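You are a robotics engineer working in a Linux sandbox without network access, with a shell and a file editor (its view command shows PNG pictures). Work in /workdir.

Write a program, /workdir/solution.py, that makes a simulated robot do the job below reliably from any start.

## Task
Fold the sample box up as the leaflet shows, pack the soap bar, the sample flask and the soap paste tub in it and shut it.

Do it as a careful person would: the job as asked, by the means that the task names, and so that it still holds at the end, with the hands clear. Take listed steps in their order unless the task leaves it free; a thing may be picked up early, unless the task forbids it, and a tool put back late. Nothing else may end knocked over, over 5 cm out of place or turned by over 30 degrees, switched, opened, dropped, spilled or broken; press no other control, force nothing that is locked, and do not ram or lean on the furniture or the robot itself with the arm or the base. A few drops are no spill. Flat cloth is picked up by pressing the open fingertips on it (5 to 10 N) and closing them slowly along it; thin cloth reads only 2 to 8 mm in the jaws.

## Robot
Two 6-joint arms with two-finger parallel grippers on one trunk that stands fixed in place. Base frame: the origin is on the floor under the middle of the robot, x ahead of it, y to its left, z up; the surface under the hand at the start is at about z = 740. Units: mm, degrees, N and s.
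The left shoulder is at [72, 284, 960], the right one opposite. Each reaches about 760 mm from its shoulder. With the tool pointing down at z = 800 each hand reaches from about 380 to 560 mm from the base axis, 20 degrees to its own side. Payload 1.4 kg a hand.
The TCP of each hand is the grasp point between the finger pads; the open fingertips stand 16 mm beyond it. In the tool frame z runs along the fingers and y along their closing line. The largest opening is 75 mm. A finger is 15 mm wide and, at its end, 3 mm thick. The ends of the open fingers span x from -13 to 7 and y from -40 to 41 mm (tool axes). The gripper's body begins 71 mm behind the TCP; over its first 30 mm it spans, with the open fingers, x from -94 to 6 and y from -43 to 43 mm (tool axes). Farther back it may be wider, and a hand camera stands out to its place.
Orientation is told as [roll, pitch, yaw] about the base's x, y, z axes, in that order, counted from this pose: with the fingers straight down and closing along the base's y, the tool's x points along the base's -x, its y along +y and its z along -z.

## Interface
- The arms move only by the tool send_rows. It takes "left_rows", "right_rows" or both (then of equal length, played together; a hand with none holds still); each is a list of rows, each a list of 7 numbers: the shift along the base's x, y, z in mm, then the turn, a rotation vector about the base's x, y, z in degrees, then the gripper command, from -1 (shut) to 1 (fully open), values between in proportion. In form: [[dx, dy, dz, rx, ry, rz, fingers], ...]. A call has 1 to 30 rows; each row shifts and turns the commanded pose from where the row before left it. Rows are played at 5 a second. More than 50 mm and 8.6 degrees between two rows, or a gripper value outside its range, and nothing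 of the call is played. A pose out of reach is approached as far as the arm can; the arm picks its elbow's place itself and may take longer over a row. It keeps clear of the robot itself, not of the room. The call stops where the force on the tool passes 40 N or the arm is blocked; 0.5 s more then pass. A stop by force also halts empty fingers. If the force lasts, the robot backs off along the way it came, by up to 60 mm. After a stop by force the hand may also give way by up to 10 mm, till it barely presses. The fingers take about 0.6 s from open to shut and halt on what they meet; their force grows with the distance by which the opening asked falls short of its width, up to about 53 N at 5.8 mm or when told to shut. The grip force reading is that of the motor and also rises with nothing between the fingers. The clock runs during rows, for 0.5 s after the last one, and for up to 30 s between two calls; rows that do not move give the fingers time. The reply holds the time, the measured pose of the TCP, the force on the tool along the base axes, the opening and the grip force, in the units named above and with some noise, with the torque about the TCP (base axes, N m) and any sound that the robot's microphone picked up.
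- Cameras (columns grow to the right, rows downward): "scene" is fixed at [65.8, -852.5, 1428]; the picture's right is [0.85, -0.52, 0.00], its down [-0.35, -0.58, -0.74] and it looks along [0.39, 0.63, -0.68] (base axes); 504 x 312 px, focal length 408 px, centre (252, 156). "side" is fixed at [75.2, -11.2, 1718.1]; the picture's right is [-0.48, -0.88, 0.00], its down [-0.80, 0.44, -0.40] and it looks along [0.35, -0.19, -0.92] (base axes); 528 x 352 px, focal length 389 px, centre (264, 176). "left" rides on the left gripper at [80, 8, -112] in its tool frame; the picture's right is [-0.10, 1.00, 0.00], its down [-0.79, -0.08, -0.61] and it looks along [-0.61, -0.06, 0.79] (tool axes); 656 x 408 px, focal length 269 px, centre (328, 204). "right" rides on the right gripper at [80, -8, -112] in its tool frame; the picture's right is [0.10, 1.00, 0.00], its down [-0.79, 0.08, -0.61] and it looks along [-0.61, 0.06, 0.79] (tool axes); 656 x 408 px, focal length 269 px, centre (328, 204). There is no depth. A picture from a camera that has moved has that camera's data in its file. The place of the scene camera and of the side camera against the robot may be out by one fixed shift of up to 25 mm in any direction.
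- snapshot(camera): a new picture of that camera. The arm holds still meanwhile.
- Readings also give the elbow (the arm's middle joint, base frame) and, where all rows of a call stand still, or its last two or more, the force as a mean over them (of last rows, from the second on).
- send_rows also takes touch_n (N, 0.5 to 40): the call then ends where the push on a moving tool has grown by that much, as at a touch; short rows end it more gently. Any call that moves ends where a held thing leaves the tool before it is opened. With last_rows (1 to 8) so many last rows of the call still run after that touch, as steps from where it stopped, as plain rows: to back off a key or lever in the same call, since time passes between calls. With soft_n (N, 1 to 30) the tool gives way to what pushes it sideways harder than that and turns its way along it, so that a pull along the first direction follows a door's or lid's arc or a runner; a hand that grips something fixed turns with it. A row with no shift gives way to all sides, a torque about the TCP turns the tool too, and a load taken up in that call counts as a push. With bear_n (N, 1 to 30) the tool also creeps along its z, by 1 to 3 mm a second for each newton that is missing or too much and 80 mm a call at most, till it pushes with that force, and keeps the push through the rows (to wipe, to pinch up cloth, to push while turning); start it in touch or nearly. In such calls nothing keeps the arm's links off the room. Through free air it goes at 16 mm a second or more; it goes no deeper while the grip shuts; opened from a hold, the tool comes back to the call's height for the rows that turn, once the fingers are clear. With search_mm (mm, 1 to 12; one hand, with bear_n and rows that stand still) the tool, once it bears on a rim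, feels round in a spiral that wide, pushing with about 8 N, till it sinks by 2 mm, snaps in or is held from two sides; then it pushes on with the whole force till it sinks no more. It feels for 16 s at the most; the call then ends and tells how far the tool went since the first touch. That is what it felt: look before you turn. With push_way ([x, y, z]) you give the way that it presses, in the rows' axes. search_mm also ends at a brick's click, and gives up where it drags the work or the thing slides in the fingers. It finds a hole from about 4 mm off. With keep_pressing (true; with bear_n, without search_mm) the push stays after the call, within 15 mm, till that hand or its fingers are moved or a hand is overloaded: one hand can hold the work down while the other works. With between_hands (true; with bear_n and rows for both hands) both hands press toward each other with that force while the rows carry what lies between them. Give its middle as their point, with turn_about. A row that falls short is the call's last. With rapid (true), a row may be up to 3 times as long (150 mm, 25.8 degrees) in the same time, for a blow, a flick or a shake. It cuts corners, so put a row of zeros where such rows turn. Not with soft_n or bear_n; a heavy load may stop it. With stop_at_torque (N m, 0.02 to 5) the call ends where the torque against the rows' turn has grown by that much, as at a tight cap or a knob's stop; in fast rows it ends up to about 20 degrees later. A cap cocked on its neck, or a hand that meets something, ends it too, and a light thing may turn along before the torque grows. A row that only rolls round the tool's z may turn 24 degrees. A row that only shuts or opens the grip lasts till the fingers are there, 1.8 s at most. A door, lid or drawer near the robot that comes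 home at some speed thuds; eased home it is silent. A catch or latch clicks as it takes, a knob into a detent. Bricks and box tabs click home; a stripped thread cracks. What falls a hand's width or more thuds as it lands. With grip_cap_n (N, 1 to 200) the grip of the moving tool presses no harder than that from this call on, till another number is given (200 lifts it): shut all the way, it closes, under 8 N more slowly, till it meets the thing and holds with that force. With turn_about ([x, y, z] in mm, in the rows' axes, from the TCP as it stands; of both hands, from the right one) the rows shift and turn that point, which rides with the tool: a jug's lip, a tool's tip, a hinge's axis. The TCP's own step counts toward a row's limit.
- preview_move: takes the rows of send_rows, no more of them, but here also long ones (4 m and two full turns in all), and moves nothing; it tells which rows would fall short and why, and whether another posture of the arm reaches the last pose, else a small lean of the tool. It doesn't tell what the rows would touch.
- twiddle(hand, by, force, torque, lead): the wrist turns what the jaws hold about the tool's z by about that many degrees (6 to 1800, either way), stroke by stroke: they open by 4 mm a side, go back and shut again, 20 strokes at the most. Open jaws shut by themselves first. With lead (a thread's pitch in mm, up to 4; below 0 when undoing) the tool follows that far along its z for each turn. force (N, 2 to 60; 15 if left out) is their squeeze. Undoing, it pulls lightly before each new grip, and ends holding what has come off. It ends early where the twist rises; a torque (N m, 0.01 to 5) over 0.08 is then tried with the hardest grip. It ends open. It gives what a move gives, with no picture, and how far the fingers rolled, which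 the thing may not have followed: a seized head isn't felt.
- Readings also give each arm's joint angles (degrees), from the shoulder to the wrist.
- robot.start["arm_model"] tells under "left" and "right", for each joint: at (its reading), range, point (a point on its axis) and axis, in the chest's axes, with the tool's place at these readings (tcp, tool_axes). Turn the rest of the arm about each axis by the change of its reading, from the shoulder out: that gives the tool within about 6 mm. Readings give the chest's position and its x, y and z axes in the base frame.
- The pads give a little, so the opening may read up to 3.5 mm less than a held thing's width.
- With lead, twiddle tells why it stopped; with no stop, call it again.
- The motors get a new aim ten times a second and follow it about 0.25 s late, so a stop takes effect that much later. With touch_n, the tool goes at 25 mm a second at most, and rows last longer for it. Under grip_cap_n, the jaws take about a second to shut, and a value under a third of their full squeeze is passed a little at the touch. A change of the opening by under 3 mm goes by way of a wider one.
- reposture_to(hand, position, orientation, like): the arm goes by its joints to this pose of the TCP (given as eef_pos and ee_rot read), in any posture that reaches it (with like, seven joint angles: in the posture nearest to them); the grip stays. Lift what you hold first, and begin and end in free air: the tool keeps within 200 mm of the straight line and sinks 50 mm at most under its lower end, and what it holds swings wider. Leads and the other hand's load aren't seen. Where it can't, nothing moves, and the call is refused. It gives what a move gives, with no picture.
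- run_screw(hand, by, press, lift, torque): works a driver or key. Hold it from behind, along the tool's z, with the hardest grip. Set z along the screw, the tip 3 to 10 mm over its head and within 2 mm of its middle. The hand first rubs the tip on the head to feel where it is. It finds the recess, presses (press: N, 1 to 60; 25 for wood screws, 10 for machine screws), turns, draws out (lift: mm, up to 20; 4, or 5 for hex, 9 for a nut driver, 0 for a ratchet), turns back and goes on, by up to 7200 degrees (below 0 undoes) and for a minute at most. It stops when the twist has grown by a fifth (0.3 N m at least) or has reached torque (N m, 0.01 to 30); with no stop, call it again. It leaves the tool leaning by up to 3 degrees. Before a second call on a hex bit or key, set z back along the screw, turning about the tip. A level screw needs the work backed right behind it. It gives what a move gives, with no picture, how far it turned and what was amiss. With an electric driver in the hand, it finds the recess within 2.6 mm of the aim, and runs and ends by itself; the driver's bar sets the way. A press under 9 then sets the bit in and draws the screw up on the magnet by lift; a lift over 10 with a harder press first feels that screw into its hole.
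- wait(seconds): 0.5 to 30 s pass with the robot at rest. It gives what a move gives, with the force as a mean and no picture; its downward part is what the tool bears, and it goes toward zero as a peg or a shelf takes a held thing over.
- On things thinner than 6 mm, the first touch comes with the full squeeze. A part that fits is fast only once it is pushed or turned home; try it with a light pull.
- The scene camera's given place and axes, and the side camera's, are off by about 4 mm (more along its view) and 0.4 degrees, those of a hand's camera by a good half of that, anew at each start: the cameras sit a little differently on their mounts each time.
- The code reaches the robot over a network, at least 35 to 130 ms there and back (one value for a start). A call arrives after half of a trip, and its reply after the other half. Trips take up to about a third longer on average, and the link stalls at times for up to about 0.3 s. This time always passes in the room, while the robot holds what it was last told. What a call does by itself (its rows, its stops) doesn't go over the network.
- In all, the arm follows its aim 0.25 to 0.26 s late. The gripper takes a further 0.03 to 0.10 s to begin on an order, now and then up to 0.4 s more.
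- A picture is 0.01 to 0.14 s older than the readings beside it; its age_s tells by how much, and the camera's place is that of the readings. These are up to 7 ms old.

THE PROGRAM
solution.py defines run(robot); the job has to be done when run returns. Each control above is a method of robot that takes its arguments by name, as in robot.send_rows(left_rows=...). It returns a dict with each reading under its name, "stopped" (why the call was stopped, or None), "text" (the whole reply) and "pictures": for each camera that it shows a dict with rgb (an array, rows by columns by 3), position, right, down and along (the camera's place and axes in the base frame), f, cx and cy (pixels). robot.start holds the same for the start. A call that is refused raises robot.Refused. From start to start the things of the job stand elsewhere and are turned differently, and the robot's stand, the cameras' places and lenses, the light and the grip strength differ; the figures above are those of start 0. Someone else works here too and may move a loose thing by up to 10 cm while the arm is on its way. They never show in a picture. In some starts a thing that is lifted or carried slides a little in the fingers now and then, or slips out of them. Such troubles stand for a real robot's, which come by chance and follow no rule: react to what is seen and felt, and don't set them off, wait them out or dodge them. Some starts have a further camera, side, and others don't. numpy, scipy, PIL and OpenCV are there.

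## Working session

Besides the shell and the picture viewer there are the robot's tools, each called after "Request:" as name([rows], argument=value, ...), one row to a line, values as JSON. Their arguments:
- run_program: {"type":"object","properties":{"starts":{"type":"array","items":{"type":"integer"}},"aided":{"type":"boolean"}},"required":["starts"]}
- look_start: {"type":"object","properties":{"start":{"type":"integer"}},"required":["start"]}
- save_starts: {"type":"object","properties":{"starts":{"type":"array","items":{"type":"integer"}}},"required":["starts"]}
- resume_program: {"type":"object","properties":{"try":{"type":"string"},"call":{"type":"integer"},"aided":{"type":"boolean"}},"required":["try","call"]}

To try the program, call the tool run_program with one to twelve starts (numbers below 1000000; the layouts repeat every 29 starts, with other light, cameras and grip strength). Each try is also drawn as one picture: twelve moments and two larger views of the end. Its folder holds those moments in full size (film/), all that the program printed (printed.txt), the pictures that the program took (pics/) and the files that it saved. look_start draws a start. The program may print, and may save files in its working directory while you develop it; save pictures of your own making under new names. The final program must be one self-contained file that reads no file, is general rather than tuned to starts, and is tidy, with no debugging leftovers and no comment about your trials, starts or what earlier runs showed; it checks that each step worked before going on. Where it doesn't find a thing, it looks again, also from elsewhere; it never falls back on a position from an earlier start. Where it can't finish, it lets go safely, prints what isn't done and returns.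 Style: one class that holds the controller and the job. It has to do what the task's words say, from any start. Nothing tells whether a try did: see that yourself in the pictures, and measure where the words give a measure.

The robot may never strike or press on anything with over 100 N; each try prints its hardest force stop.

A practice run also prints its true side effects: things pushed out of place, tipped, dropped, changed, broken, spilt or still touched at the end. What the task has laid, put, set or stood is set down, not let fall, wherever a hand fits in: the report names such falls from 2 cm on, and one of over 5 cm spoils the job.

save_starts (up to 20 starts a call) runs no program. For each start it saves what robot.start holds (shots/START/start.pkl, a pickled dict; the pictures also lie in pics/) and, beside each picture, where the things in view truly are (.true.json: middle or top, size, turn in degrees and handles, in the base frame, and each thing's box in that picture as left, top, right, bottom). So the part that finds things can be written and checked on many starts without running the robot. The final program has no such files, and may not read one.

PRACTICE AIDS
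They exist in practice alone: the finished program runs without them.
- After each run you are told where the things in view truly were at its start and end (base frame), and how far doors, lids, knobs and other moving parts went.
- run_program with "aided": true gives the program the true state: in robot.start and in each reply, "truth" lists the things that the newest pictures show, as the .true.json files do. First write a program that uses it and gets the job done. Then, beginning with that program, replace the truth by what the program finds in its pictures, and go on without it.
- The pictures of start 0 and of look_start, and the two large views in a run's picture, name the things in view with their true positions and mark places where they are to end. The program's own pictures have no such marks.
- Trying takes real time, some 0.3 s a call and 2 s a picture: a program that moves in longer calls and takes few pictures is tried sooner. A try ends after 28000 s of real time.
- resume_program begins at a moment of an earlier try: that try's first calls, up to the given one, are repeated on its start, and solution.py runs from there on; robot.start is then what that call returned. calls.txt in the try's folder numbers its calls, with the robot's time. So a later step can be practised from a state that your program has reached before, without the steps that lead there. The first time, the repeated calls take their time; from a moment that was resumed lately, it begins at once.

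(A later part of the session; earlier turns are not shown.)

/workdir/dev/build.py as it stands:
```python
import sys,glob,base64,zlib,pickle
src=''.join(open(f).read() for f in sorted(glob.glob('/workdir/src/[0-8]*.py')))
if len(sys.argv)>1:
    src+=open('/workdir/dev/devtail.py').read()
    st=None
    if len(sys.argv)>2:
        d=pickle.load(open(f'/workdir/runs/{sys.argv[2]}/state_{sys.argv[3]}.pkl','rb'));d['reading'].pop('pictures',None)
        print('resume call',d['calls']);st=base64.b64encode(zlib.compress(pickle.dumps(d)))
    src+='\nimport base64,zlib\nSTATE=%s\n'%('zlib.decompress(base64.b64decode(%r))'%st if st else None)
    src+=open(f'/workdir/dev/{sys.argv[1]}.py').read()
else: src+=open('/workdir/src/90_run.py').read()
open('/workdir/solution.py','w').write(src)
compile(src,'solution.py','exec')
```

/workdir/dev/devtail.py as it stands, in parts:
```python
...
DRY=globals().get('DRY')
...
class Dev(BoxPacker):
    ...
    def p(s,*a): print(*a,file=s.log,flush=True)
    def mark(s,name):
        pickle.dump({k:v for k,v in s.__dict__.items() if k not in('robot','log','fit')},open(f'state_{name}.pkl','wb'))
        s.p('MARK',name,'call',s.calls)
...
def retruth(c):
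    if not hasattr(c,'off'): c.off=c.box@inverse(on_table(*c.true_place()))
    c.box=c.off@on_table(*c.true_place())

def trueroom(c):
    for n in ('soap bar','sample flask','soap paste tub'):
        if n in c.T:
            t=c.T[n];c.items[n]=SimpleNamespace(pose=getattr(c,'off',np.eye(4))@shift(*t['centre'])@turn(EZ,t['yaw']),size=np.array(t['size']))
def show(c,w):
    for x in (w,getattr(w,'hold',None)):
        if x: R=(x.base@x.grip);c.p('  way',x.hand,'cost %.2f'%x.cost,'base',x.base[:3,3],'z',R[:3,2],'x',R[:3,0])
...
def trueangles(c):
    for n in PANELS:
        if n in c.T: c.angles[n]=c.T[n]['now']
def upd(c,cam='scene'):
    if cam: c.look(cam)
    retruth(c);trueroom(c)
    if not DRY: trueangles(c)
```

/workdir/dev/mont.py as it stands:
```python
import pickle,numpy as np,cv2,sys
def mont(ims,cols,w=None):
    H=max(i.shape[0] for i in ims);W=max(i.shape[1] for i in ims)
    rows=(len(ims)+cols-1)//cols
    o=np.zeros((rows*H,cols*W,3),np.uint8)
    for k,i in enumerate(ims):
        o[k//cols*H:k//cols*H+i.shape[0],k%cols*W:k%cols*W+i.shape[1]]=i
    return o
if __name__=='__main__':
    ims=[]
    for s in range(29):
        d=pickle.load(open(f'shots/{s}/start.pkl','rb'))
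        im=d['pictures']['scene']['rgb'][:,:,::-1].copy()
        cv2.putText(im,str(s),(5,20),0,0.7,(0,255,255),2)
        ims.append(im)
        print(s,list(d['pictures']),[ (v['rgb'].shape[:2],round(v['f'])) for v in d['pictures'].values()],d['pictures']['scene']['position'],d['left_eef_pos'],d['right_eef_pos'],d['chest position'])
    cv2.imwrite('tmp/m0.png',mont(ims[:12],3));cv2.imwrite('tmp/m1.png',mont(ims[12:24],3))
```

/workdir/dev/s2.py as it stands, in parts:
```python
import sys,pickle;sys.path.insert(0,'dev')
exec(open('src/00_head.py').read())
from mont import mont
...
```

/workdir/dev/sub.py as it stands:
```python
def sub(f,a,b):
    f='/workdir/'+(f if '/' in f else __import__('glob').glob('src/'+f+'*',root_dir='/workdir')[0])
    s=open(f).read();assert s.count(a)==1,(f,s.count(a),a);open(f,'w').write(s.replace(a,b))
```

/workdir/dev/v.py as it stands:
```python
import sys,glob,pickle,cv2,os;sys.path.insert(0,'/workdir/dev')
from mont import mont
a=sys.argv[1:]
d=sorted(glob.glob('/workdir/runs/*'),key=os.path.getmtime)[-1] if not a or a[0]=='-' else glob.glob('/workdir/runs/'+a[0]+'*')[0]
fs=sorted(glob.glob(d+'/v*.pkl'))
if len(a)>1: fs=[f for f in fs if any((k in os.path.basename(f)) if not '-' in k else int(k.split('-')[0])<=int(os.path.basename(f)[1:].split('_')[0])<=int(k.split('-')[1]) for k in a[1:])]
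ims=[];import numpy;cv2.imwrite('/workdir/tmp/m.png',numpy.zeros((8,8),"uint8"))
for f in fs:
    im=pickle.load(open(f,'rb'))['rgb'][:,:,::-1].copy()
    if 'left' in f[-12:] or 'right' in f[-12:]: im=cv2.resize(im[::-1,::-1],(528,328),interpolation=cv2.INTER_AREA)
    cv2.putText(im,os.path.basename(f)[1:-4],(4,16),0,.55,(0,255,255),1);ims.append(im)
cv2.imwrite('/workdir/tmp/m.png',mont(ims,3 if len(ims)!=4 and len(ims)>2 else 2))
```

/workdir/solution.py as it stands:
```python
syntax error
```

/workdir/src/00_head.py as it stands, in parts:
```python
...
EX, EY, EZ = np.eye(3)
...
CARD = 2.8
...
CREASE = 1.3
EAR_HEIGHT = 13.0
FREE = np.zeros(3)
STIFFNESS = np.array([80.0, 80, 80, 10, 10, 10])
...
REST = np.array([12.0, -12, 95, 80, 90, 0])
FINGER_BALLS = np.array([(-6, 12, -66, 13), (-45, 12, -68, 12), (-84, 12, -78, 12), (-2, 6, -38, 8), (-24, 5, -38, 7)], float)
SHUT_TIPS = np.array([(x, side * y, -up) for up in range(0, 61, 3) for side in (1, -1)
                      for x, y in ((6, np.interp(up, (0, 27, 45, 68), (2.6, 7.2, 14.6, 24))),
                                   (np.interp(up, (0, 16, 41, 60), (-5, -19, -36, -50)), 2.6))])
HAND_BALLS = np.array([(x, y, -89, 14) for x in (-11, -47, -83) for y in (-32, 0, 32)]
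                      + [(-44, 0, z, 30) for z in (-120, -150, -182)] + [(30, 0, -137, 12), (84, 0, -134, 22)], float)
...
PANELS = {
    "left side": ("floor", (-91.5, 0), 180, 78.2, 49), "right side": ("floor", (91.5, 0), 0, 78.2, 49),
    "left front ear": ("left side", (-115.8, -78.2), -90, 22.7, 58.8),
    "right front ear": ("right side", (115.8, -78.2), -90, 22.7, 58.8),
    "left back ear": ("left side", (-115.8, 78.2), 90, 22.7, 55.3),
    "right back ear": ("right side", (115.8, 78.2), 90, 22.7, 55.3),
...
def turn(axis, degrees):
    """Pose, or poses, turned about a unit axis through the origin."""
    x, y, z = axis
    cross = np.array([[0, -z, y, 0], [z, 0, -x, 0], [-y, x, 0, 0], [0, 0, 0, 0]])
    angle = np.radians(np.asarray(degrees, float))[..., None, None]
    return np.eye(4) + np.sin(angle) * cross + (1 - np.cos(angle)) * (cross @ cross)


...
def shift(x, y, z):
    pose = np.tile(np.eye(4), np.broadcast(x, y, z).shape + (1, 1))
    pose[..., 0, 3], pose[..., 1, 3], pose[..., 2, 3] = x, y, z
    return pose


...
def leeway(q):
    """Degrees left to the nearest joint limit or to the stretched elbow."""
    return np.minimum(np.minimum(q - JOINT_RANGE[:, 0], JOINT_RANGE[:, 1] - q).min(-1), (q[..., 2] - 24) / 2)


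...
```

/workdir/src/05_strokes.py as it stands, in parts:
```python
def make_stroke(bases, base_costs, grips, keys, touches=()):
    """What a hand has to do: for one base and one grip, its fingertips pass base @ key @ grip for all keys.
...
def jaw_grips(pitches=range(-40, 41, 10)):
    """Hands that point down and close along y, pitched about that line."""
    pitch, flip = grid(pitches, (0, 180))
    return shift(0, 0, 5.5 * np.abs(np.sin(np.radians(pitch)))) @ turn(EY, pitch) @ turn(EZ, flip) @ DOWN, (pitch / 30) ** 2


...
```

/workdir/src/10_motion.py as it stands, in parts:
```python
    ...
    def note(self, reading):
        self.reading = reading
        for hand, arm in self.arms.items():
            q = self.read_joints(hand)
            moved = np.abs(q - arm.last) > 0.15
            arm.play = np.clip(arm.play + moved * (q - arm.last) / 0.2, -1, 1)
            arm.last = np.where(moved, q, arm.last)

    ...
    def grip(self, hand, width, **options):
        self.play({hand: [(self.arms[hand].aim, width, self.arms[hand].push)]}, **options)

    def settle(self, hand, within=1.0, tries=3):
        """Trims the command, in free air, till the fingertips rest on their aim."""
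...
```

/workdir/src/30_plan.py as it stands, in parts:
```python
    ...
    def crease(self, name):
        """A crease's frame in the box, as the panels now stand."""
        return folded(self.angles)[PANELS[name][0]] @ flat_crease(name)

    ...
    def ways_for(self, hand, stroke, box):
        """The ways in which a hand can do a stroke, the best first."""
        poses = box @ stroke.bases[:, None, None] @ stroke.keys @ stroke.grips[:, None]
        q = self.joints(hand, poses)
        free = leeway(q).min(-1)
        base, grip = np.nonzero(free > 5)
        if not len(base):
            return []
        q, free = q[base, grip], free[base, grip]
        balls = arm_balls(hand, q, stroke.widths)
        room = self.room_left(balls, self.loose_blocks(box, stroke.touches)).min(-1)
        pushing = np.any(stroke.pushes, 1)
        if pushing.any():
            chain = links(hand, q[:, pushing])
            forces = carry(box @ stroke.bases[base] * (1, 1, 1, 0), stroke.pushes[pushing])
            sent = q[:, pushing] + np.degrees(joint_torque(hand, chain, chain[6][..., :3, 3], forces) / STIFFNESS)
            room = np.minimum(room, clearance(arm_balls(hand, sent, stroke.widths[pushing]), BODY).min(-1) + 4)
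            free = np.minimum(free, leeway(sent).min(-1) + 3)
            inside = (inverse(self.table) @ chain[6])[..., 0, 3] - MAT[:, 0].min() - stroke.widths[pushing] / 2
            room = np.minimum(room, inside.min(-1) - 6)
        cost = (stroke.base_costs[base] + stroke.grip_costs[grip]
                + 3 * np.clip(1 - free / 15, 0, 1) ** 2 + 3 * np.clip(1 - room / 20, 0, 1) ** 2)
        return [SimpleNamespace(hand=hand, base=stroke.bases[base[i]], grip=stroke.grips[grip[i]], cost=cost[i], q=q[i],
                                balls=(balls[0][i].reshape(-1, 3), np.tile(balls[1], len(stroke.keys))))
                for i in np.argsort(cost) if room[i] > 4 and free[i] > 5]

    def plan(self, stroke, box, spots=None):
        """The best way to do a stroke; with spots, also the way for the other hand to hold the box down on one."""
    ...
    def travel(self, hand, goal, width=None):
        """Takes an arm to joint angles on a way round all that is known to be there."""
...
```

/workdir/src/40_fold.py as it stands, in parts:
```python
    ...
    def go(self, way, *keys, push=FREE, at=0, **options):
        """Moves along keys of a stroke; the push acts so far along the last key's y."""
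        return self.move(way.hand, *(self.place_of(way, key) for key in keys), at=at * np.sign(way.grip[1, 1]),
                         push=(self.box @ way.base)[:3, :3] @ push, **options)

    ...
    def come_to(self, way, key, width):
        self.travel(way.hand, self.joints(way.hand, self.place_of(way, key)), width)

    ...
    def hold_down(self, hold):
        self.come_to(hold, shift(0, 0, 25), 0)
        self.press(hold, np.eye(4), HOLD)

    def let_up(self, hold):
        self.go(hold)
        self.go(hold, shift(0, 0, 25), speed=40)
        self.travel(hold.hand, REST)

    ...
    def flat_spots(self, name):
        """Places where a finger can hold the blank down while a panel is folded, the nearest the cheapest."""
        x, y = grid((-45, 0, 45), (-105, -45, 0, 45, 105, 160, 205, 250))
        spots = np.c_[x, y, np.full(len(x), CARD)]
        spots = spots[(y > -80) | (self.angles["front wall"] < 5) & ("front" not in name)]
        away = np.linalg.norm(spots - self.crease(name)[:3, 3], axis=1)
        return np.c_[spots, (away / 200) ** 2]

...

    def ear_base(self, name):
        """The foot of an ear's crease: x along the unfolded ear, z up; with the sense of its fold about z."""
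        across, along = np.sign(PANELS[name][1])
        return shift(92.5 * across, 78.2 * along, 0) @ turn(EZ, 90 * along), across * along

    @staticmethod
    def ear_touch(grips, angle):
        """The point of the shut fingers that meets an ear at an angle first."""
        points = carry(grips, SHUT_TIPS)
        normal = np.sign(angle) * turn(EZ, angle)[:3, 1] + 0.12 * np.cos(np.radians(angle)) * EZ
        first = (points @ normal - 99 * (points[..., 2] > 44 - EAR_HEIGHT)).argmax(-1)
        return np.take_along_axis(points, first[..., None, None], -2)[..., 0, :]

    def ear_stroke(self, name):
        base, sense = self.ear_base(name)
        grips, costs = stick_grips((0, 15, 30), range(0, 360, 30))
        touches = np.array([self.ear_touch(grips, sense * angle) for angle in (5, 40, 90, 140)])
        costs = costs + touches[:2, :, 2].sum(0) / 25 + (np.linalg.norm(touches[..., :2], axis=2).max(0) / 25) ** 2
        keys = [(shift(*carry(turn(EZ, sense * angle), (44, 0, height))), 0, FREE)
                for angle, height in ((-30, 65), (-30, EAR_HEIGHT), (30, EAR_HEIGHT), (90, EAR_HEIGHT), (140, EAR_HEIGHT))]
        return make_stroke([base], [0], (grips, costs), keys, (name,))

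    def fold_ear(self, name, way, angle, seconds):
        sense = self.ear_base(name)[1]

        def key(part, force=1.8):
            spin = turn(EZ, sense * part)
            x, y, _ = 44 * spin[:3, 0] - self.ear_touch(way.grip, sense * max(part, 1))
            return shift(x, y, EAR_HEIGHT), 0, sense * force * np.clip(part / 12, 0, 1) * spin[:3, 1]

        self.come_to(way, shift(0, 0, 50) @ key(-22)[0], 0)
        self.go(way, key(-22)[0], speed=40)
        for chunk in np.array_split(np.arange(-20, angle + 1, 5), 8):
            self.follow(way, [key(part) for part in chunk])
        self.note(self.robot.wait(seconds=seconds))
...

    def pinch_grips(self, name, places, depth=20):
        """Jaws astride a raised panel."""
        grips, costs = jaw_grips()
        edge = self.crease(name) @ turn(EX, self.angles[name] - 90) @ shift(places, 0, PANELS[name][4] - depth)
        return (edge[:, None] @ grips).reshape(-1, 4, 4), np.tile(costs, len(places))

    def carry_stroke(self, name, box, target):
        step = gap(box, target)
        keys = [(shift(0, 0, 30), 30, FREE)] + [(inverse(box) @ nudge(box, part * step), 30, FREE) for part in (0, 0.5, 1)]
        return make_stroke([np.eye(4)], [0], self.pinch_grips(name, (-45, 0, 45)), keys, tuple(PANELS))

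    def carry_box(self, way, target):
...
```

```bash
cd /workdir && grep -E "way|=|MARK" tmp/dry/log.txt | cut -c1-150
```

```text
  way left cost 2.16 base [-91.5  25.    1.4] z [ 0.1 -0.2 -1. ] x [ 0.   1.  -0.2]
  way right cost 1.13 base [ -45.  -105.     2.8] z [ 0.2  0.3 -0.9] x [-1.   0.  -0.2]
  way right cost 0.00 base [0. 0. 0.] z [ 0.2 -0.  -1. ] x [0. 1. 0.]
=moved [ 96.9 -12.4   0.    0.    0.   -4.8]
MARK sides2 call 159
  way right cost 3.18 base [-92.5 -78.2   0. ] z [ 0.1  0.2 -1. ] x [-0.   1.   0.2]
  way left cost 0.71 base [-45.   45.    2.8] z [-0.  -0.3 -0.9] x [-1.  0.  0.]
=touch [ 0.3  3.6 28.4] [-5.8  2.5  1.7]
  way left cost 8.09 base [ 92.5 -78.2   0. ] z [ 0.2 -0.1 -1. ] x [-0.9 -0.5 -0.1]
  way right cost 2.23 base [ 45.  105.    2.8] z [ 0.6 -0.  -0.8] x [-0.4 -0.9 -0.3]
=touch [ -9.4 -17.1  28.9] [ -9.4 -17.1  28.9]
!! leeway left -12 [19.  86.   0.7 81.1 96.5 88.7]
```

```bash
cd /workdir && python3 - <<'E'
exec(open('dev/sub.py').read())
sub('dev/devtail.py',"    retruth(c);trueroom(c)\n    if not DRY: trueangles(c)","    if not DRY: retruth(c);trueangles(c)\n    trueroom(c)")
E
python3 dev/build.py f4 032_start18 sides; python3 dev/dry.py 18;  grep -E "way|=|MARK" tmp/dry/log.txt | cut -c1-150 | tail -14
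```

```text
resume call 121
dry ok 4s
MARK sides2 call 159
  way right cost 3.03 base [-92.5 -78.2   0. ] z [ 0.1  0.2 -1. ] x [-0.   1.   0.2]
  way left cost 0.89 base [45.  45.   2.8] z [ 0.  0. -1.] x [-0.5  0.9  0. ]
=touch [ 0.3  3.6 28.4] [-5.8  2.5  1.7]
  way left cost 5.26 base [ 92.5 -78.2   0. ] z [-0.3  0.  -1. ] x [ 0.8  0.5 -0.2]
  way right cost 1.23 base [-45.   45.    2.8] z [ 0.3  0.2 -0.9] x [-0.5 -0.8 -0.3]
=touch [ 10.  -15.5  29. ] [ 10.  -15.5  29. ]
  way right cost 8.64 base [-92.5  78.2   0. ] z [-0.1  0.2 -1. ] x [-0.5  0.8  0.3]
  way left cost 1.23 base [ 45.  205.    2.8] z [-0.3  0.  -0.9] x [-0.9  0.   0.3]
=touch [-36.4 -24.   28.7] [-36.4 -24.   28.7]
  way left cost 2.43 base [92.5 78.2  0. ] z [-0.3 -0.4 -0.9] x [-0.4 -0.7  0.5]
  way right cost 0.48 base [45.   0.   2.8] z [ 0.3  0.2 -0.9] x [-0.5  0.9  0. ]
=touch [-3.2  4.8  3. ] [-3.2  4.8  3. ]
MARK ears call 259
```

Request:
resume_program(try="032_start18", call=121, aided=true)

```text
start 18: the program ran to its end; ended at 534 s after 137 calls; force stops 1, the hardest at 40 N; side effects: none; picture: runs/034_start18/film.png
truly, at the start (base frame, mm): sample box middle [424.0, 93.0, 741.0], turned 34.0 degrees; soap bar middle [553.0, -139.0, 751.0], turned -49.0 degrees; sample box inside top [423.0, 94.0, 743.0], turned 34.0 degrees; sample flask middle [683.0, -185.0, 750.0], turned 19.0 degrees; soap paste tub middle [652.0, -53.0, 750.0], turned 60.0 degrees; sample box left back ear middle [269.0, 117.0, 741.0], turned to 0.0 degrees (shut 90.0, open 0.0); sample box back wall middle [365.0, 181.0, 741.0], turned to -0.0 degrees (shut 90.0, open 0.0); sample box left side middle [328.0, 29.0, 741.0], turned to 0.0 degrees (shut 90.0, open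 0.0); sample box left lid wing middle [220.0, 209.0, 741.0], turned to 0.0 degrees (shut 90.0, open 0.0); sample box left front ear middle [388.0, -61.0, 741.0], turned to -0.0 degrees (shut 90.0, open 0.0); sample box lid middle [309.0, 265.0, 741.0], turned to 0.0 degrees (shut 90.0, open 0.0); sample box front wall middle [483.0, 5.0, 741.0], turned to -0.0 degrees (shut 90.0, open 0.0); sample box right back ear middle [462.0, 245.0, 741.0], turned to 0.0 degrees (shut 90.0, open 0.0); sample box right side middle [521.0, 157.0, 741.0], turned to 0.0 degrees (shut 90.0, open 0.0); sample box wall top middle [499.0, -19.0, 741.0], turned to -0.0 degrees (shut 90.0, open 0.0); sample box right lid wing middle [396.0, 327.0, 741.0], turned to 0.0 degrees (shut 90.0, open 0.0)
truly, at the end (base frame, mm): sample box middle [353.0, 112.0, 741.0], turned 44.0 degrees; soap bar middle [553.0, -139.0, 751.0], turned -49.0 degrees; sample box inside top [352.0, 113.0, 743.0], turned 44.0 degrees; sample flask middle [683.0, -185.0, 750.0], turned 19.0 degrees; soap paste tub middle [652.0, -53.0, 750.0], turned 60.0 degrees; sample box right back ear middle [352.0, 223.0, 775.0], turned to 85.7 degrees (shut 90.0, open 0.0); sample box back wall middle [279.0, 188.0, 742.0], turned to 0.1 degrees (shut 90.0, open 0.0); sample box right side middle [426.0, 183.0, 764.0], turned to 65.9 degrees (shut 90.0, open 0.0); sample box right lid wing middle [282.0, 337.0, 742.0], turned to 0.3 degrees (shut 90.0, open 0.0); sample box lid middle [208.0, 261.0, 742.0], turned to -0.1 degrees (shut 90.0, open 0.0); sample box left back ear middle [208.0, 119.0, 765.0], turned to 0.1 degrees (shut 90.0, open 0.0); sample box left side middle [281.0, 43.0, 765.0], turned to 70.9 degrees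 (shut 90.0, open 0.0); sample box lid flap middle [141.0, 330.0, 742.0], turned to 0.1 degrees (shut 90.0, open 0.0); sample box left lid wing middle [130.0, 189.0, 742.0], turned to 0.2 degrees (shut 90.0, open 0.0); box folding leaflet middle [586.0, 323.0, 873.0], turned -46.0 degrees; sample box left front ear middle [359.0, 2.0, 774.0], turned to 81.0 degrees (shut 90.0, open 0.0)
truly, parts that move: sample box left back ear turns from 90 (shut) to 0 (open) degrees: 0 at the start, 0 to 0.2 on the way, 0.1 at the end; sample box back wall turns from 90 (shut) to 0 (open) degrees: -0 at the start, -0.5 to 1.7 on the way, 0.1 at the end; sample box left side turns from 90 (shut) to 0 (open) degrees: 0 at the start, 0 to 131.2 on the way, 70.9 at the end; sample box left lid wing turns from 90 (shut) to 0 (open) degrees: 0 at the start, 0 to 0.2 on the way, 0.2 at the end; sample box left front ear turns from 90 (shut) to 0 (open) degrees: -0 at the start, -7.3 to 140.5 on the way, 81 at the end; sample box lid turns from 90 (shut) to 0 (open) degrees: 0 at the start, -0.3 to 3 on the way, -0.1 at the end; sample box front wall turns from 90 (shut) to 0 (open) degrees: -0 at the start, -6.2 to 0.7 on the way, 0.1 at the end; sample box right back ear turns from 90 (shut) to 0 (open) degrees: 0 at the start, -1 to 146.8 on the way, 85.7 at the end
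```

```bash
cd /workdir && dev/l | grep -E "=|way|stop|MARK|!!"; python3 dev/v.py - 150-999
```

```text
 way left cost 2.16 base [-91.5 25. 1.4] z [0.1 -0.2 -1.] x [0. 1. -0.2]
 way right cost 1.13 base [-45. -105. 2.8] z [0.2 0.3 -0.9] x [-1. 0. -0.2]
129 284.1 L aim[-116 25 7] e[-1.9 1.6 -4.2] F[1 0 7] w60.9 g0 wt=1
134 289.9 L aim[-103 25 15] e[0.5 -2. -4.8] F[-3 0 -3] w61.3 g2 Ls=23
135 291.7 L aim[-90 25 30] e[-1.4 -0.3 -7.5] F[-6 0 -3] w61.4 g3 Ls=40 box(447 104 742 y39 t0)
136 293.6 L aim[-71 25 38] e[-8.1 -0. -6.1] F[-6 -1 -1] w61.4 g3 Ls=58 box(448 104 742 y39 t0)
137 295.4 L aim[-54 25 38] e[-1.9 0.6 -4.1] F[-7 5 3] w61.2 g2 Ls=87 box(448 104 741 y39 t0) fw=-0
138 297.2 L aim[-41 25 33] e[0.2 0. -2.5] F[-5 4 5] w61.1 g2 Ls=118 box(448 104 741 y38 t0)
139 298.2 L aim[-37 25 29] e[-1.2 -0.4 -4.1] F[-5 4 6] w61.1 g1 Lfe=-5 Ls=130
141 311.4 L aim[-71 25 38] e[0.2 2.9 -7.5] F[2 -3 -2] w60.8 g0 Lfe=-1 Ls=78 box(448 105 742 y38 t0)
145 317.6 R aim[-46 -106 3] e[-3.2 1.4 0.4] F[-11 1 4] w0.1 g42 fw=0
 way right cost 0.00 base [0. 0. 0.] z [0.2 -0. -1.] x [0. 1. 0.]
152 332.9 R aim[-165 14 32] e[3.2 -1.4 -0.8] F[5 0 0] w2.6 g29 box(353 113 742 y44 t0) fw=1
=moved [4.9 -3.7 0. 0. 0. -0.8]
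MARK sides2 call 158
 way right cost 2.86 base [-92.5 -78.2 0.] z [0.1 0.2 -1.] x [-0. 1. 0.2]
 way left cost 0.90 base [45. 45. 2.8] z [0. 0. -1.] x [-0.5 0.9 0.]
=touch [0.3 3.6 28.4] [-5.8 2.5 1.7]
164 350.0 L aim[45 45 3] e[0. -1.1 -4.] F[-2 1 23] w0.0 g43 lid=-0
167 356.7 R aim[-96 -122 13] e[1.4 0.2 2.] F[-5 1 2] w0.0 g39 Lfe=10 Ls=82 fw=0
168 358.1 R aim[-81 -119 13] e[8.7 -1.3 4.2] F[-7 0 2] w0.0 g39 Lfe=30 Ls=87
169 359.5 R aim[-67 -118 13] e[8.6 -1.2 4.2] F[-6 1 0] w0.0 g39 Lfe=46 Ls=86
170 360.9 R aim[-57 -106 13] e[7.4 -0.1 4.] F[-5 0 2] w0.0 g39 Lfe=64 Ls=84
171 362.3 R aim[-52 -92 13] e[6.5 2.1 2.8] F[-5 0 2] w0.0 g39 Lfe=85 Ls=79
172 363.8 R aim[-47 -76 13] e[4.5 3.4 4.5] F[5 -1 -1] w0.0 g39 Lfe=105 Ls=77
173 365.4 R aim[-52 -62 13] e[-2.5 4.2 -1.8] F[5 -2 -2] w0.0 g40 Lfe=127 Ls=74
174 367.0 R aim[-52 -44 13] e[-3.5 2.4 0.] F[-3 -1 1] w0.0 g39 Lfe=140 Ls=71
176 374.8 R aim[-57 -106 13] e[4.3 -2.9 1.6] F[5 -1 -2] w0.0 g39 Lfe=81
 way left cost 4.92 base [92.5 -78.2 0.] z [-0.1 -0.2 -1.] x [-0. 1. -0.2]
 way right cost 1.21 base [-45. 45. 2.8] z [0.3 -0. -0.9] x [-0.5 -0.9 -0.2]
=touch [-12.7 -4.6 28.7] [-12.7 -4.6 28.7]
192 405.0 L aim[97 -135 13] e[1.2 2.6 -8.4] F[4 -7 -2] w0.0 g43 Rfe=9 Rs=86
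193 406.6 L aim[78 -131 13] e[4. 0.3 -8.] F[7 -7 -1] w0.0 g42 Rfe=20 Rs=96 fw=-0
194 408.2 L aim[63 -119 13] e[15.9 -10.3 -5.4] F[6 -8 -2] w0.0 g42 Rs=99 box(353 113 742 y44 t0) fw=-1
195 409.6 L aim[56 -106 13] e[21.2 -19.2 -1.2] F[7 -9 -1] w0.0 g43 Rs=102 box(353 113 743 y44 t1) bw=1 fw=-3 iw=1 wt=2
196 411.0 L aim[35 -91 13] e[37.7 -26.7 3.9] F[9 -8 -1] w0.0 g43 Rfe=21 Rs=109 box(353 113 744 y44 t1) bw=2 fw=-6 iw=2 wt=3
198 413.9 L aim[45 -63 13] e[31.3 -39.8 11.5] F[4 -8 1] w0.0 g43 Rs=107 box(353 113 743 y44 t1) bw=1 fw=-5
199 415.3 L aim[57 -53 13] e[29.5 -41.1 12.6] F[3 -9 1] w0.0 g43 Rfe=20 Rs=100 box(353 113 742 y44 t1) fw=-2 wt=2
201 423.1 L aim[59 -113 13] e[24.4 -3.3 4.6] F[1 6 3] w0.0 g43 Rs=97 box(352 113 742 y44 t0) bw=0 fw=-0 iw=1 wt=1
202 424.7 L aim[59 -113 63] e[12.9 1.5 -7.4] F[0 0 -2] w0.0 g43 Rfe=7 Rs=83 box(352 113 741 y44 t0) fw=0
203 look left Rs=81
204 428.3 L aim[59 133 308] e[-3.5 2.3 -1.4] F[1 -2 2] w0.0 g43 Rs=80
 way right cost 8.83 base [-92.5 78.2 0.] z [0. 0.3 -1.] x [-0.5 0.8 0.2]
 way left cost 1.19 base [45. 205. 2.8] z [-0.2 0.3 -0.9] x [-1. -0. 0.2]
=touch [-37.8 -19.6 30.2] [-37.8 -19.6 30.2]
213 444.4 L aim[45 205 3] e[5.4 -4.3 -0.8] F[-1 0 10] w0.0 g43 box(353 113 742 y44 t0) lid=0
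214 446.0 L aim[45 205 3] e[6.9 -5.4 -3.] F[-2 1 25] w0.0 g43 bw=-0
 way left cost 2.43 base [92.5 78.2 0.] z [-0.3 -0.4 -0.9] x [-0.4 -0.7 0.5]
 way right cost 0.48 base [45. 0. 2.8] z [0.3 0.2 -0.9] x [-0.5 0.9 0.]
=touch [-3.2 4.8 3.] [-3.2 4.8 3.]
236 489.4 R aim[45 0 9] e[0.2 4.8 -3.8] F[9 1 0] w0.0 g39 box(353 113 741 y44 t0) bw=0
239 494.2 R aim[45 0 3] e[-9. 3. -6.7] F[-1 1 24] w0.0 g39 lid=-0
241 500.4 L aim[111 106 13] e[-4.9 1.8 -4.8] F[1 0 3] w0.0 g43 Rbe=1
242 502.0 L aim[95 109 13] e[-0.9 0.6 -5.7] F[3 2 -3] w0.0 g44 Rbe=10
243 503.6 L aim[79 121 13] e[-11.3 2.1 -5.9] F[4 1 -3] w0.0 g43 Rbe=36
244 505.3 L aim[64 110 13] e[-7.2 1.4 -4.9] F[3 2 -2] w0.0 g43 Rbe=56
245 506.7 L aim[51 99 13] e[-7.1 1. -4.4] F[2 1 -2] w0.0 g43 Rbe=72 Rs=77
246 508.1 L aim[49 84 13] e[-2. -3.1 -2.2] F[-2 2 3] w0.0 g42 Rbe=92 Rs=71
247 509.5 L aim[51 69 13] e[2. -5.8 -0.4] F[-1 3 1] w0.0 g43 Rbe=115 Rs=65
248 510.9 L aim[59 56 13] e[2.9 -5.1 -1.4] F[-1 3 2] w0.0 g43 Rbe=133 Rs=61
249 512.3 L aim[58 36 13] e[4.3 -1.6 -3.] F[-3 2 1] w0.0 g43 Rbe=147 Rs=59
251 520.1 L aim[55 106 13] e[-2.8 1.9 -6.2] F[1 -1 -2] w0.0 g43 Rbe=86 Rs=66
MARK ears call 258
```

```bash
cd /workdir && python3 - <<'E'
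exec(open('dev/sub.py').read())
s=open('src/40_fold.py').read()
open('dev/old_stick.txt','w').write(s)
a=s.index("    def ear_base");b=s.index("    def pinch_grips")
s=s[:a]+'''    @staticmethod
    def ear_pose(name, angle, height=0):
        """Jaws astride an ear at an angle, from the foot of its crease."""
        return turn(EZ, np.prod(np.sign(PANELS[name][1])) * angle) @ shift(36, 0, 22 + height)

    def ear_stroke(self, name, start, end):
        across, along = np.sign(PANELS[name][1])
        leans = np.array([3, 12, 22])
        bases = shift(91.5 * across, 78.2 * along, CARD / 2) @ turn(EY, across * leans) @ turn(EZ, 90 * along)
        keys = [(self.ear_pose(name, start, 40), 36, FREE)] + [(self.ear_pose(name, a), 30, FREE) for a in np.linspace(start, end, 5)]
        return make_stroke(bases, (leans / 18) ** 2, jaw_grips(), keys, (name, PANELS[name][0]))

    def twist_ear(self, name, way, start, end, seconds):
        """Pinches an ear and turns it about its crease; tells whether it stayed in the jaws."""
        self.come_to(way, self.ear_pose(name, start, 40), 36)
        self.go(way, self.ear_pose(name, start), speed=40)
        self.settle(way.hand, 2.5)
        self.grip(way.hand, 0, grip_cap_n=15)
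        for chunk in np.array_split(np.linspace(start, end, 24), 3):
            self.go(way, *(self.ear_pose(name, a) for a in chunk), speed=35)
        self.note(self.robot.wait(seconds=seconds))
        held = self.reading[way.hand + "_width"] > 1.2
        back = max(start, 0.6 * end)
        self.go(way, *(self.ear_pose(name, a) for a in np.linspace(end, back, 6)), speed=40)
        self.grip(way.hand, 30, grip_cap_n=200)
        self.go(way, self.ear_pose(name, back, 40))
        return held

'''+s[b:]
open('src/40_fold.py','w').write(s)
sub('00',"EAR_HEIGHT = 13.0\n","")
s=open('src/00_head.py').read();a=s.index("SHUT_TIPS");b=s.index("HAND_BALLS =");open('src/00_head.py','w').write(s[:a]+s[b:])
sub('30',"        free = leeway(q).min(-1)\n","        free = leeway(q).min(-1) * (np.abs(np.diff(q, axis=-2)).max((-1, -2), initial=0) < 110)\n")
E
cat > dev/f5.py <<'E'
def ears(c,names,goal=125):
    for n in names:
        start=0
        for i in range(3):
            for end in (goal,105,85,65,50):
                w=c.plan(c.ear_stroke(n,start,end),c.box,c.flat_spots(n))
                if w: break
            if not w: c.p('=no way',n);break
            show(c,w);c.p('=',n,start,end)
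            c.hold_down(w.hold);c.twist_ear(n,w,start,end,5);upd(c,w.hand);c.travel(w.hand,REST);c.let_up(w.hold);upd(c)
            if DRY: c.angles[n]=.58*end
            start=.62*end
            if end==goal: break
def run(robot):
    c=Dev(robot,STATE)
    ears(c,('left front ear','right front ear','left back ear','right back ear'))
    c.mark('ears')
E
python3 dev/build.py f5 034_start18 sides2; python3 dev/dry.py 18;  grep -E "way|= |=no|MARK" tmp/dry/log.txt | cut -c1-150 | tail -24
```

```text
resume call 158
dry ok 3s
  way right cost 1.75 base [-91.5 -78.2   1.4] z [ 0.1  0.  -1. ] x [-0.  1. -0.]
  way left cost 1.60 base [ 45.  105.    2.8] z [-0.2 -0.3 -0.9] x [-0.5 -0.8  0.3]
= left front ear 0 125
  way left cost 1.26 base [ 91.5 -78.2   1.4] z [-0.1 -0.2 -1. ] x [-0.   1.  -0.2]
  way right cost 1.02 base [-45.    0.    2.8] z [ 0.2 -0.3 -0.9] x [-0.5 -0.8  0.2]
= right front ear 0 85
  way left cost 1.07 base [ 91.5 -78.2   1.4] z [-0.1 -0.2 -1. ] x [ 0.  -1.   0.2]
  way right cost 0.65 base [0.  0.  2.8] z [ 0.3 -0.2 -0.9] x [-0.5 -0.9  0. ]
= right front ear 52.7 125
=no way left back ear
  way left cost 1.68 base [91.5 78.2  1.4] z [-0.1  0.  -1. ] x [ 0.  1. -0.]
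  way right cost 0.76 base [0.  0.  2.8] z [ 0.3  0.2 -0.9] x [-0.5  0.9  0. ]
= right back ear 0 125
MARK ears call 258
```

```bash
cd /workdir && python3 - <<'E'
exec(open('dev/sub.py').read())
sub('dev/f5.py',"    ears(c,('left front ear','right front ear','left back ear','right back ear'))\n","""    ears(c,('left front ear','right front ear','right back ear'))
    def mv(tg,n='right side'):
        w=c.plan(c.carry_stroke(n,c.box,tg),c.box);show(c,w);c.carry_box(w,tg);upd(c,w.hand);c.p('=moved',gap(tg,c.box));c.travel(w.hand,REST);upd(c)
    mv(c.table@shift(-285,-20,0))
    ears(c,('left back ear',))
    mv(c.table@shift(-315,30,0))
""")
E
python3 dev/build.py f5 034_start18 sides2; python3 dev/dry.py 18;  grep -E "way|= |=no|MARK" tmp/dry/log.txt | cut -c1-150 | tail -6
```

```text
resume call 158
dry ok 5s
= left back ear 0 105
  way left cost 1.85 base [-91.5  78.2   1.4] z [ 0.1  0.  -1. ] x [-0. -1. -0.]
  way right cost 1.34 base [   0.  -105.     2.8] z [ 0.3  0.2 -0.9] x [-0.5  0.9  0. ]
= left back ear 65.1 125
  way left cost 0.00 base [0. 0. 0.] z [-0.2 -0.  -1. ] x [-0.  1.  0.]
MARK ears call 332
```

Request:
resume_program(try="034_start18", call=158, aided=true)

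```text
start 18: the program ran to its end; ended at 669 s after 166 calls; force stops 0; side effects: none; picture: runs/035_start18/film.png
truly, at the start (base frame, mm): sample box middle [424.0, 93.0, 741.0], turned 34.0 degrees; soap bar middle [553.0, -139.0, 751.0], turned -49.0 degrees; sample box inside top [423.0, 94.0, 743.0], turned 34.0 degrees; sample flask middle [683.0, -185.0, 750.0], turned 19.0 degrees; soap paste tub middle [652.0, -53.0, 750.0], turned 60.0 degrees; sample box left back ear middle [269.0, 117.0, 741.0], turned to 0.0 degrees (shut 90.0, open 0.0); sample box back wall middle [365.0, 181.0, 741.0], turned to -0.0 degrees (shut 90.0, open 0.0); sample box left side middle [328.0, 29.0, 741.0], turned to 0.0 degrees (shut 90.0, open 0.0); sample box left lid wing middle [220.0, 209.0, 741.0], turned to 0.0 degrees (shut 90.0, open 0.0); sample box left front ear middle [388.0, -61.0, 741.0], turned to -0.0 degrees (shut 90.0, open 0.0); sample box lid middle [309.0, 265.0, 741.0], turned to 0.0 degrees (shut 90.0, open 0.0); sample box front wall middle [483.0, 5.0, 741.0], turned to -0.0 degrees (shut 90.0, open 0.0); sample box right back ear middle [462.0, 245.0, 741.0], turned to 0.0 degrees (shut 90.0, open 0.0); sample box right side middle [521.0, 157.0, 741.0], turned to 0.0 degrees (shut 90.0, open 0.0); sample box wall top middle [499.0, -19.0, 741.0], turned to -0.0 degrees (shut 90.0, open 0.0); sample box right lid wing middle [396.0, 327.0, 741.0], turned to 0.0 degrees (shut 90.0, open 0.0)
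truly, at the end (base frame, mm): sample box middle [341.0, 126.0, 742.0], turned 45.0 degrees; soap bar middle [553.0, -139.0, 751.0], turned -49.0 degrees; sample box inside top [340.0, 127.0, 743.0], turned 45.0 degrees; sample flask middle [683.0, -185.0, 750.0], turned 19.0 degrees; soap paste tub middle [652.0, -53.0, 750.0], turned 60.0 degrees; sample box right back ear middle [331.0, 239.0, 772.0], turned to 71.0 degrees (shut 90.0, open 0.0); sample box left back ear middle [229.0, 138.0, 771.0], turned to 71.6 degrees (shut 90.0, open 0.0); sample box right side middle [410.0, 195.0, 765.0], turned to 75.9 degrees (shut 90.0, open 0.0); sample box back wall middle [266.0, 202.0, 742.0], turned to -0.1 degrees (shut 90.0, open 0.0); sample box right lid wing middle [268.0, 350.0, 742.0], turned to 0.2 degrees (shut 90.0, open 0.0); sample box lid middle [195.0, 273.0, 741.0], turned to 0.1 degrees (shut 90.0, open 0.0); sample box left side middle [272.0, 58.0, 766.0], turned to 77.7 degrees (shut 90.0, open 0.0); sample box right front ear middle [453.0, 113.0, 772.0], turned to 70.2 degrees (shut 90.0, open 0.0); sample box left lid wing middle [118.0, 201.0, 742.0], turned to 0.4 degrees (shut 90.0, open 0.0); sample box lid flap middle [127.0, 342.0, 742.0], turned to 0.0 degrees (shut 90.0, open 0.0); box folding leaflet middle [586.0, 323.0, 873.0], turned -46.0 degrees
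truly, parts that move: sample box left back ear turns from 90 (shut) to 0 (open) degrees: 0 at the start, 0 to 123 on the way, 71.6 at the end; sample box back wall turns from 90 (shut) to 0 (open) degrees: -0 at the start, -1.2 to 0.9 on the way, -0.1 at the end; sample box left side turns from 90 (shut) to 0 (open) degrees: 0 at the start, 0 to 131.2 on the way, 77.7 at the end; sample box left lid wing turns from 90 (shut) to 0 (open) degrees: 0 at the start, 0 to 0.4 on the way, 0.4 at the end; sample box left front ear turns from 90 (shut) to 0 (open) degrees: -0 at the start, -7.3 to 123.9 on the way, 71.4 at the end; sample box lid turns from 90 (shut) to 0 (open) degrees: 0 at the start, -0.3 to 0.3 on the way, 0.1 at the end; sample box front wall turns from 90 (shut) to 0 (open) degrees: -0 at the start, -0.1 to 0.9 on the way, 0 at the end; sample box right back ear turns from 90 (shut) to 0 (open) degrees: 0 at the start, -1 to 123.4 on the way, 71 at the end
```

```bash
cd /workdir && dev/l | grep -E "[a-z]=|^=|stop|MARK|!!" | grep -vE "w0.[0-9] g(39|4.)"; python3 dev/v.py - 280-999
```

```text
= left front ear 0 125
166 356.4 R aim[-93 -114 23] e[4. -0.4 1.8] F[0 -1 2] w36.4 g0 box(353 111 741 y44 t0) fw=0
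170 362.9 R aim[-93 -114 23] e[-0.1 -3.6 -0.6] F[4 0 0] w2.8 g19 Ls=87 box(353 111 742 y44 t0)
171 365.4 R aim[-70 -107 25] e[1.9 -2.4 1.7] F[-6 1 1] w2.8 g18 Lfe=36 Ls=88 box(353 111 743 y44 t1) bw=1
172 368.0 R aim[-57 -84 25] e[2.7 -1.8 1.8] F[-7 1 0] w2.8 g19 Lfe=79 Ls=87
173 370.7 R aim[-63 -58 25] e[3.7 -1.3 -1.1] F[5 1 0] w2.8 g19 Lfe=123 box(353 111 741 y44 t0) bw=0
175 379.1 R aim[-58 -88 25] e[3.8 -2.2 0.1] F[6 0 -2] w2.8 g19 Lfe=75
176 380.1 R aim[-58 -88 25] e[5.3 -2.3 -0.5] F[7 -1 0] w29.4 g0 Lfe=72 Ls=78
= right front ear 0 85
193 413.4 L aim[93 -114 24] e[0.5 -1.7 0.3] F[-1 5 1] w2.4 g12 Rfe=1 Rs=87
194 415.3 L aim[77 -111 25] e[0.1 -0.8 -0.1] F[2 -5 1] w2.4 g12 Rfe=25
195 417.3 L aim[63 -99 26] e[-0.5 -0.7 -0.4] F[2 -5 0] w2.4 g12 Rfe=55
196 419.3 L aim[57 -81 26] e[-0.6 -0. -0.7] F[2 -4 1] w2.4 g12 Rfe=84 Rs=88
198 426.9 L aim[65 -101 26] e[-1. -0.1 -1.2] F[-2 5 2] w2.4 g12 Rfe=52
199 427.9 L aim[65 -101 26] e[-0.3 -1.2 -4.1] F[-2 6 1] w29.6 g0 Rfe=48 Rs=80 box(354 111 741 y44 t0)
= right front ear 52.7 125
216 463.2 L aim[64 -100 26] e[-0.7 -1.8 0.5] F[1 -4 -1] w3.1 g23 Rfe=54 Rs=82
217 465.0 L aim[58 -88 26] e[-1.7 -0.8 -0.5] F[-3 3 2] w2.2 g20 Rfe=74 Rs=83
218 466.8 L aim[57 -72 26] e[-2.9 0.6 0.1] F[-3 6 2] w2.8 g20 Rfe=99 Rs=82
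219 468.7 L aim[63 -58 26] e[-1.9 1.3 1.5] F[-3 8 3] w3.3 g25 Rfe=121 Rs=78
221 477.2 L aim[58 -88 26] e[-0.8 -0.4 0.6] F[3 -6 1] w2.9 g21 Rfe=76 Rs=81
222 478.2 L aim[58 -88 26] e[-1.1 -0.2 -2.7] F[0 -2 -1] w29.5 g0 Rfe=71 Rs=80
= right back ear 0 125
236 504.6 L aim[95 114 63] e[-3.6 2.3 -7.3] F[0 0 1] w35.6 g0 Rfe=70
241 511.9 L aim[93 114 23] e[0.3 0.8 -1.] F[-1 -1 1] w2.5 g17 Rs=87
242 514.3 L aim[70 107 25] e[0.6 1.9 -1.3] F[-1 1 0] w2.5 g16 Rbe=36 Rs=88 bw=-0 fw=0
243 516.9 L aim[57 84 25] e[0.6 2.1 -1.9] F[1 -3 0] w2.5 g17 Rbe=80 box(354 111 741 y44 t0) bw=0 fw=-0
244 519.5 L aim[63 58 25] e[0.4 3.1 -1.6] F[3 -3 2] w2.5 g17 Rbe=121 Rs=86
246 528.0 L aim[58 88 25] e[1.4 0.5 -1.1] F[-1 4 2] w2.5 g18 Rbe=76
247 529.0 L aim[58 88 25] e[0.7 2.4 -3.2] F[-1 2 2] w29.5 g0 Rbe=71 Rs=80
258 548.3 L aim[125 15 32] e[-3.3 -1.4 -4.5] F[-4 3 1] w2.3 g30 Rs=79 box(395 106 744 y44 t1)
259 549.3 L aim[125 15 32] e[-1.5 0.3 -0.5] F[0 0 -3] w2.3 g29 Rs=78 box(395 108 745 y44 t2) bw=-0
260 550.3 L aim[125 15 32] e[-0.9 0.5 -0.5] F[-1 0 -2] w30.3 g0 box(395 109 742 y44 t0) bw=0
=moved [-1.6 0.5 0. 0. 0. -0.8]
= left back ear 0 105
274 572.3 L aim[-93 114 23] e[0. 1.1 -3.2] F[1 1 -3] w36.4 g0 Lfe=71
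276 576.6 L aim[-93 114 23] e[-1. 0.9 0.1] F[0 0 0] w2.5 g19 Ls=87 bw=-0 fw=0
277 578.8 L aim[-74 109 24] e[-1. 0.4 0.9] F[0 -3 -1] w2.5 g18 Lbe=31 bw=-1
278 581.2 L aim[-59 91 25] e[0. 0.2 -0.4] F[0 -4 1] w2.5 g19 Lbe=68 box(395 109 741 y44 t0) bw=0 fw=-0
279 583.6 L aim[-58 69 25] e[0.7 -0.5 -0.2] F[2 -3 2] w2.5 g19 Lbe=104
281 591.7 L aim[-61 95 25] e[0.9 -1. -0.2] F[-1 4 3] w2.5 g19 Lbe=65 Ls=86
282 592.7 L aim[-61 95 25] e[0.2 0.6 -0.9] F[0 1 1] w29.0 g0 Lbe=60 Ls=78
= left back ear 65.1 125
300 626.6 L aim[-60 93 25] e[0.8 0.7 0.3] F[0 1 0] w2.7 g22 Lbe=66 Ls=79 box(395 108 743 y44 t1) bw=-1 fw=1 lid=-0
301 628.2 L aim[-57 82 25] e[-0.7 0.2 -2.8] F[0 4 3] w2.3 g21 Lbe=83 Ls=80 box(395 108 741 y44 t0) bw=0 fw=-0 lid=0
302 629.8 L aim[-58 69 25] e[0.2 -0.5 -3.] F[1 3 3] w2.3 g21 Lbe=103
303 631.4 L aim[-63 58 25] e[-0.7 -1.6 -2.7] F[0 1 2] w2.9 g24 Lbe=122 Ls=79
305 639.9 L aim[-58 88 25] e[0.5 -0.2 -3.9] F[3 -1 4] w2.8 g21 Lbe=77 Ls=81
306 640.9 L aim[-58 88 25] e[0.3 -1.6 -3.9] F[1 -2 0] w30.4 g0 Lbe=72 Ls=78
317 661.4 L aim[68 95 32] e[-6. -0.7 -8.9] F[1 -4 -2] w2.3 g29 Rs=77 box(335 121 742 y44 t0) bw=-0
319 663.5 L aim[68 95 32] e[0.5 0.5 -1.4] F[-1 0 -3] w2.3 g29 Rs=76 box(341 126 746 y45 t2)
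=moved [0.9 3.2 0. 0. 0. 0.2]
MARK ears call 324
```

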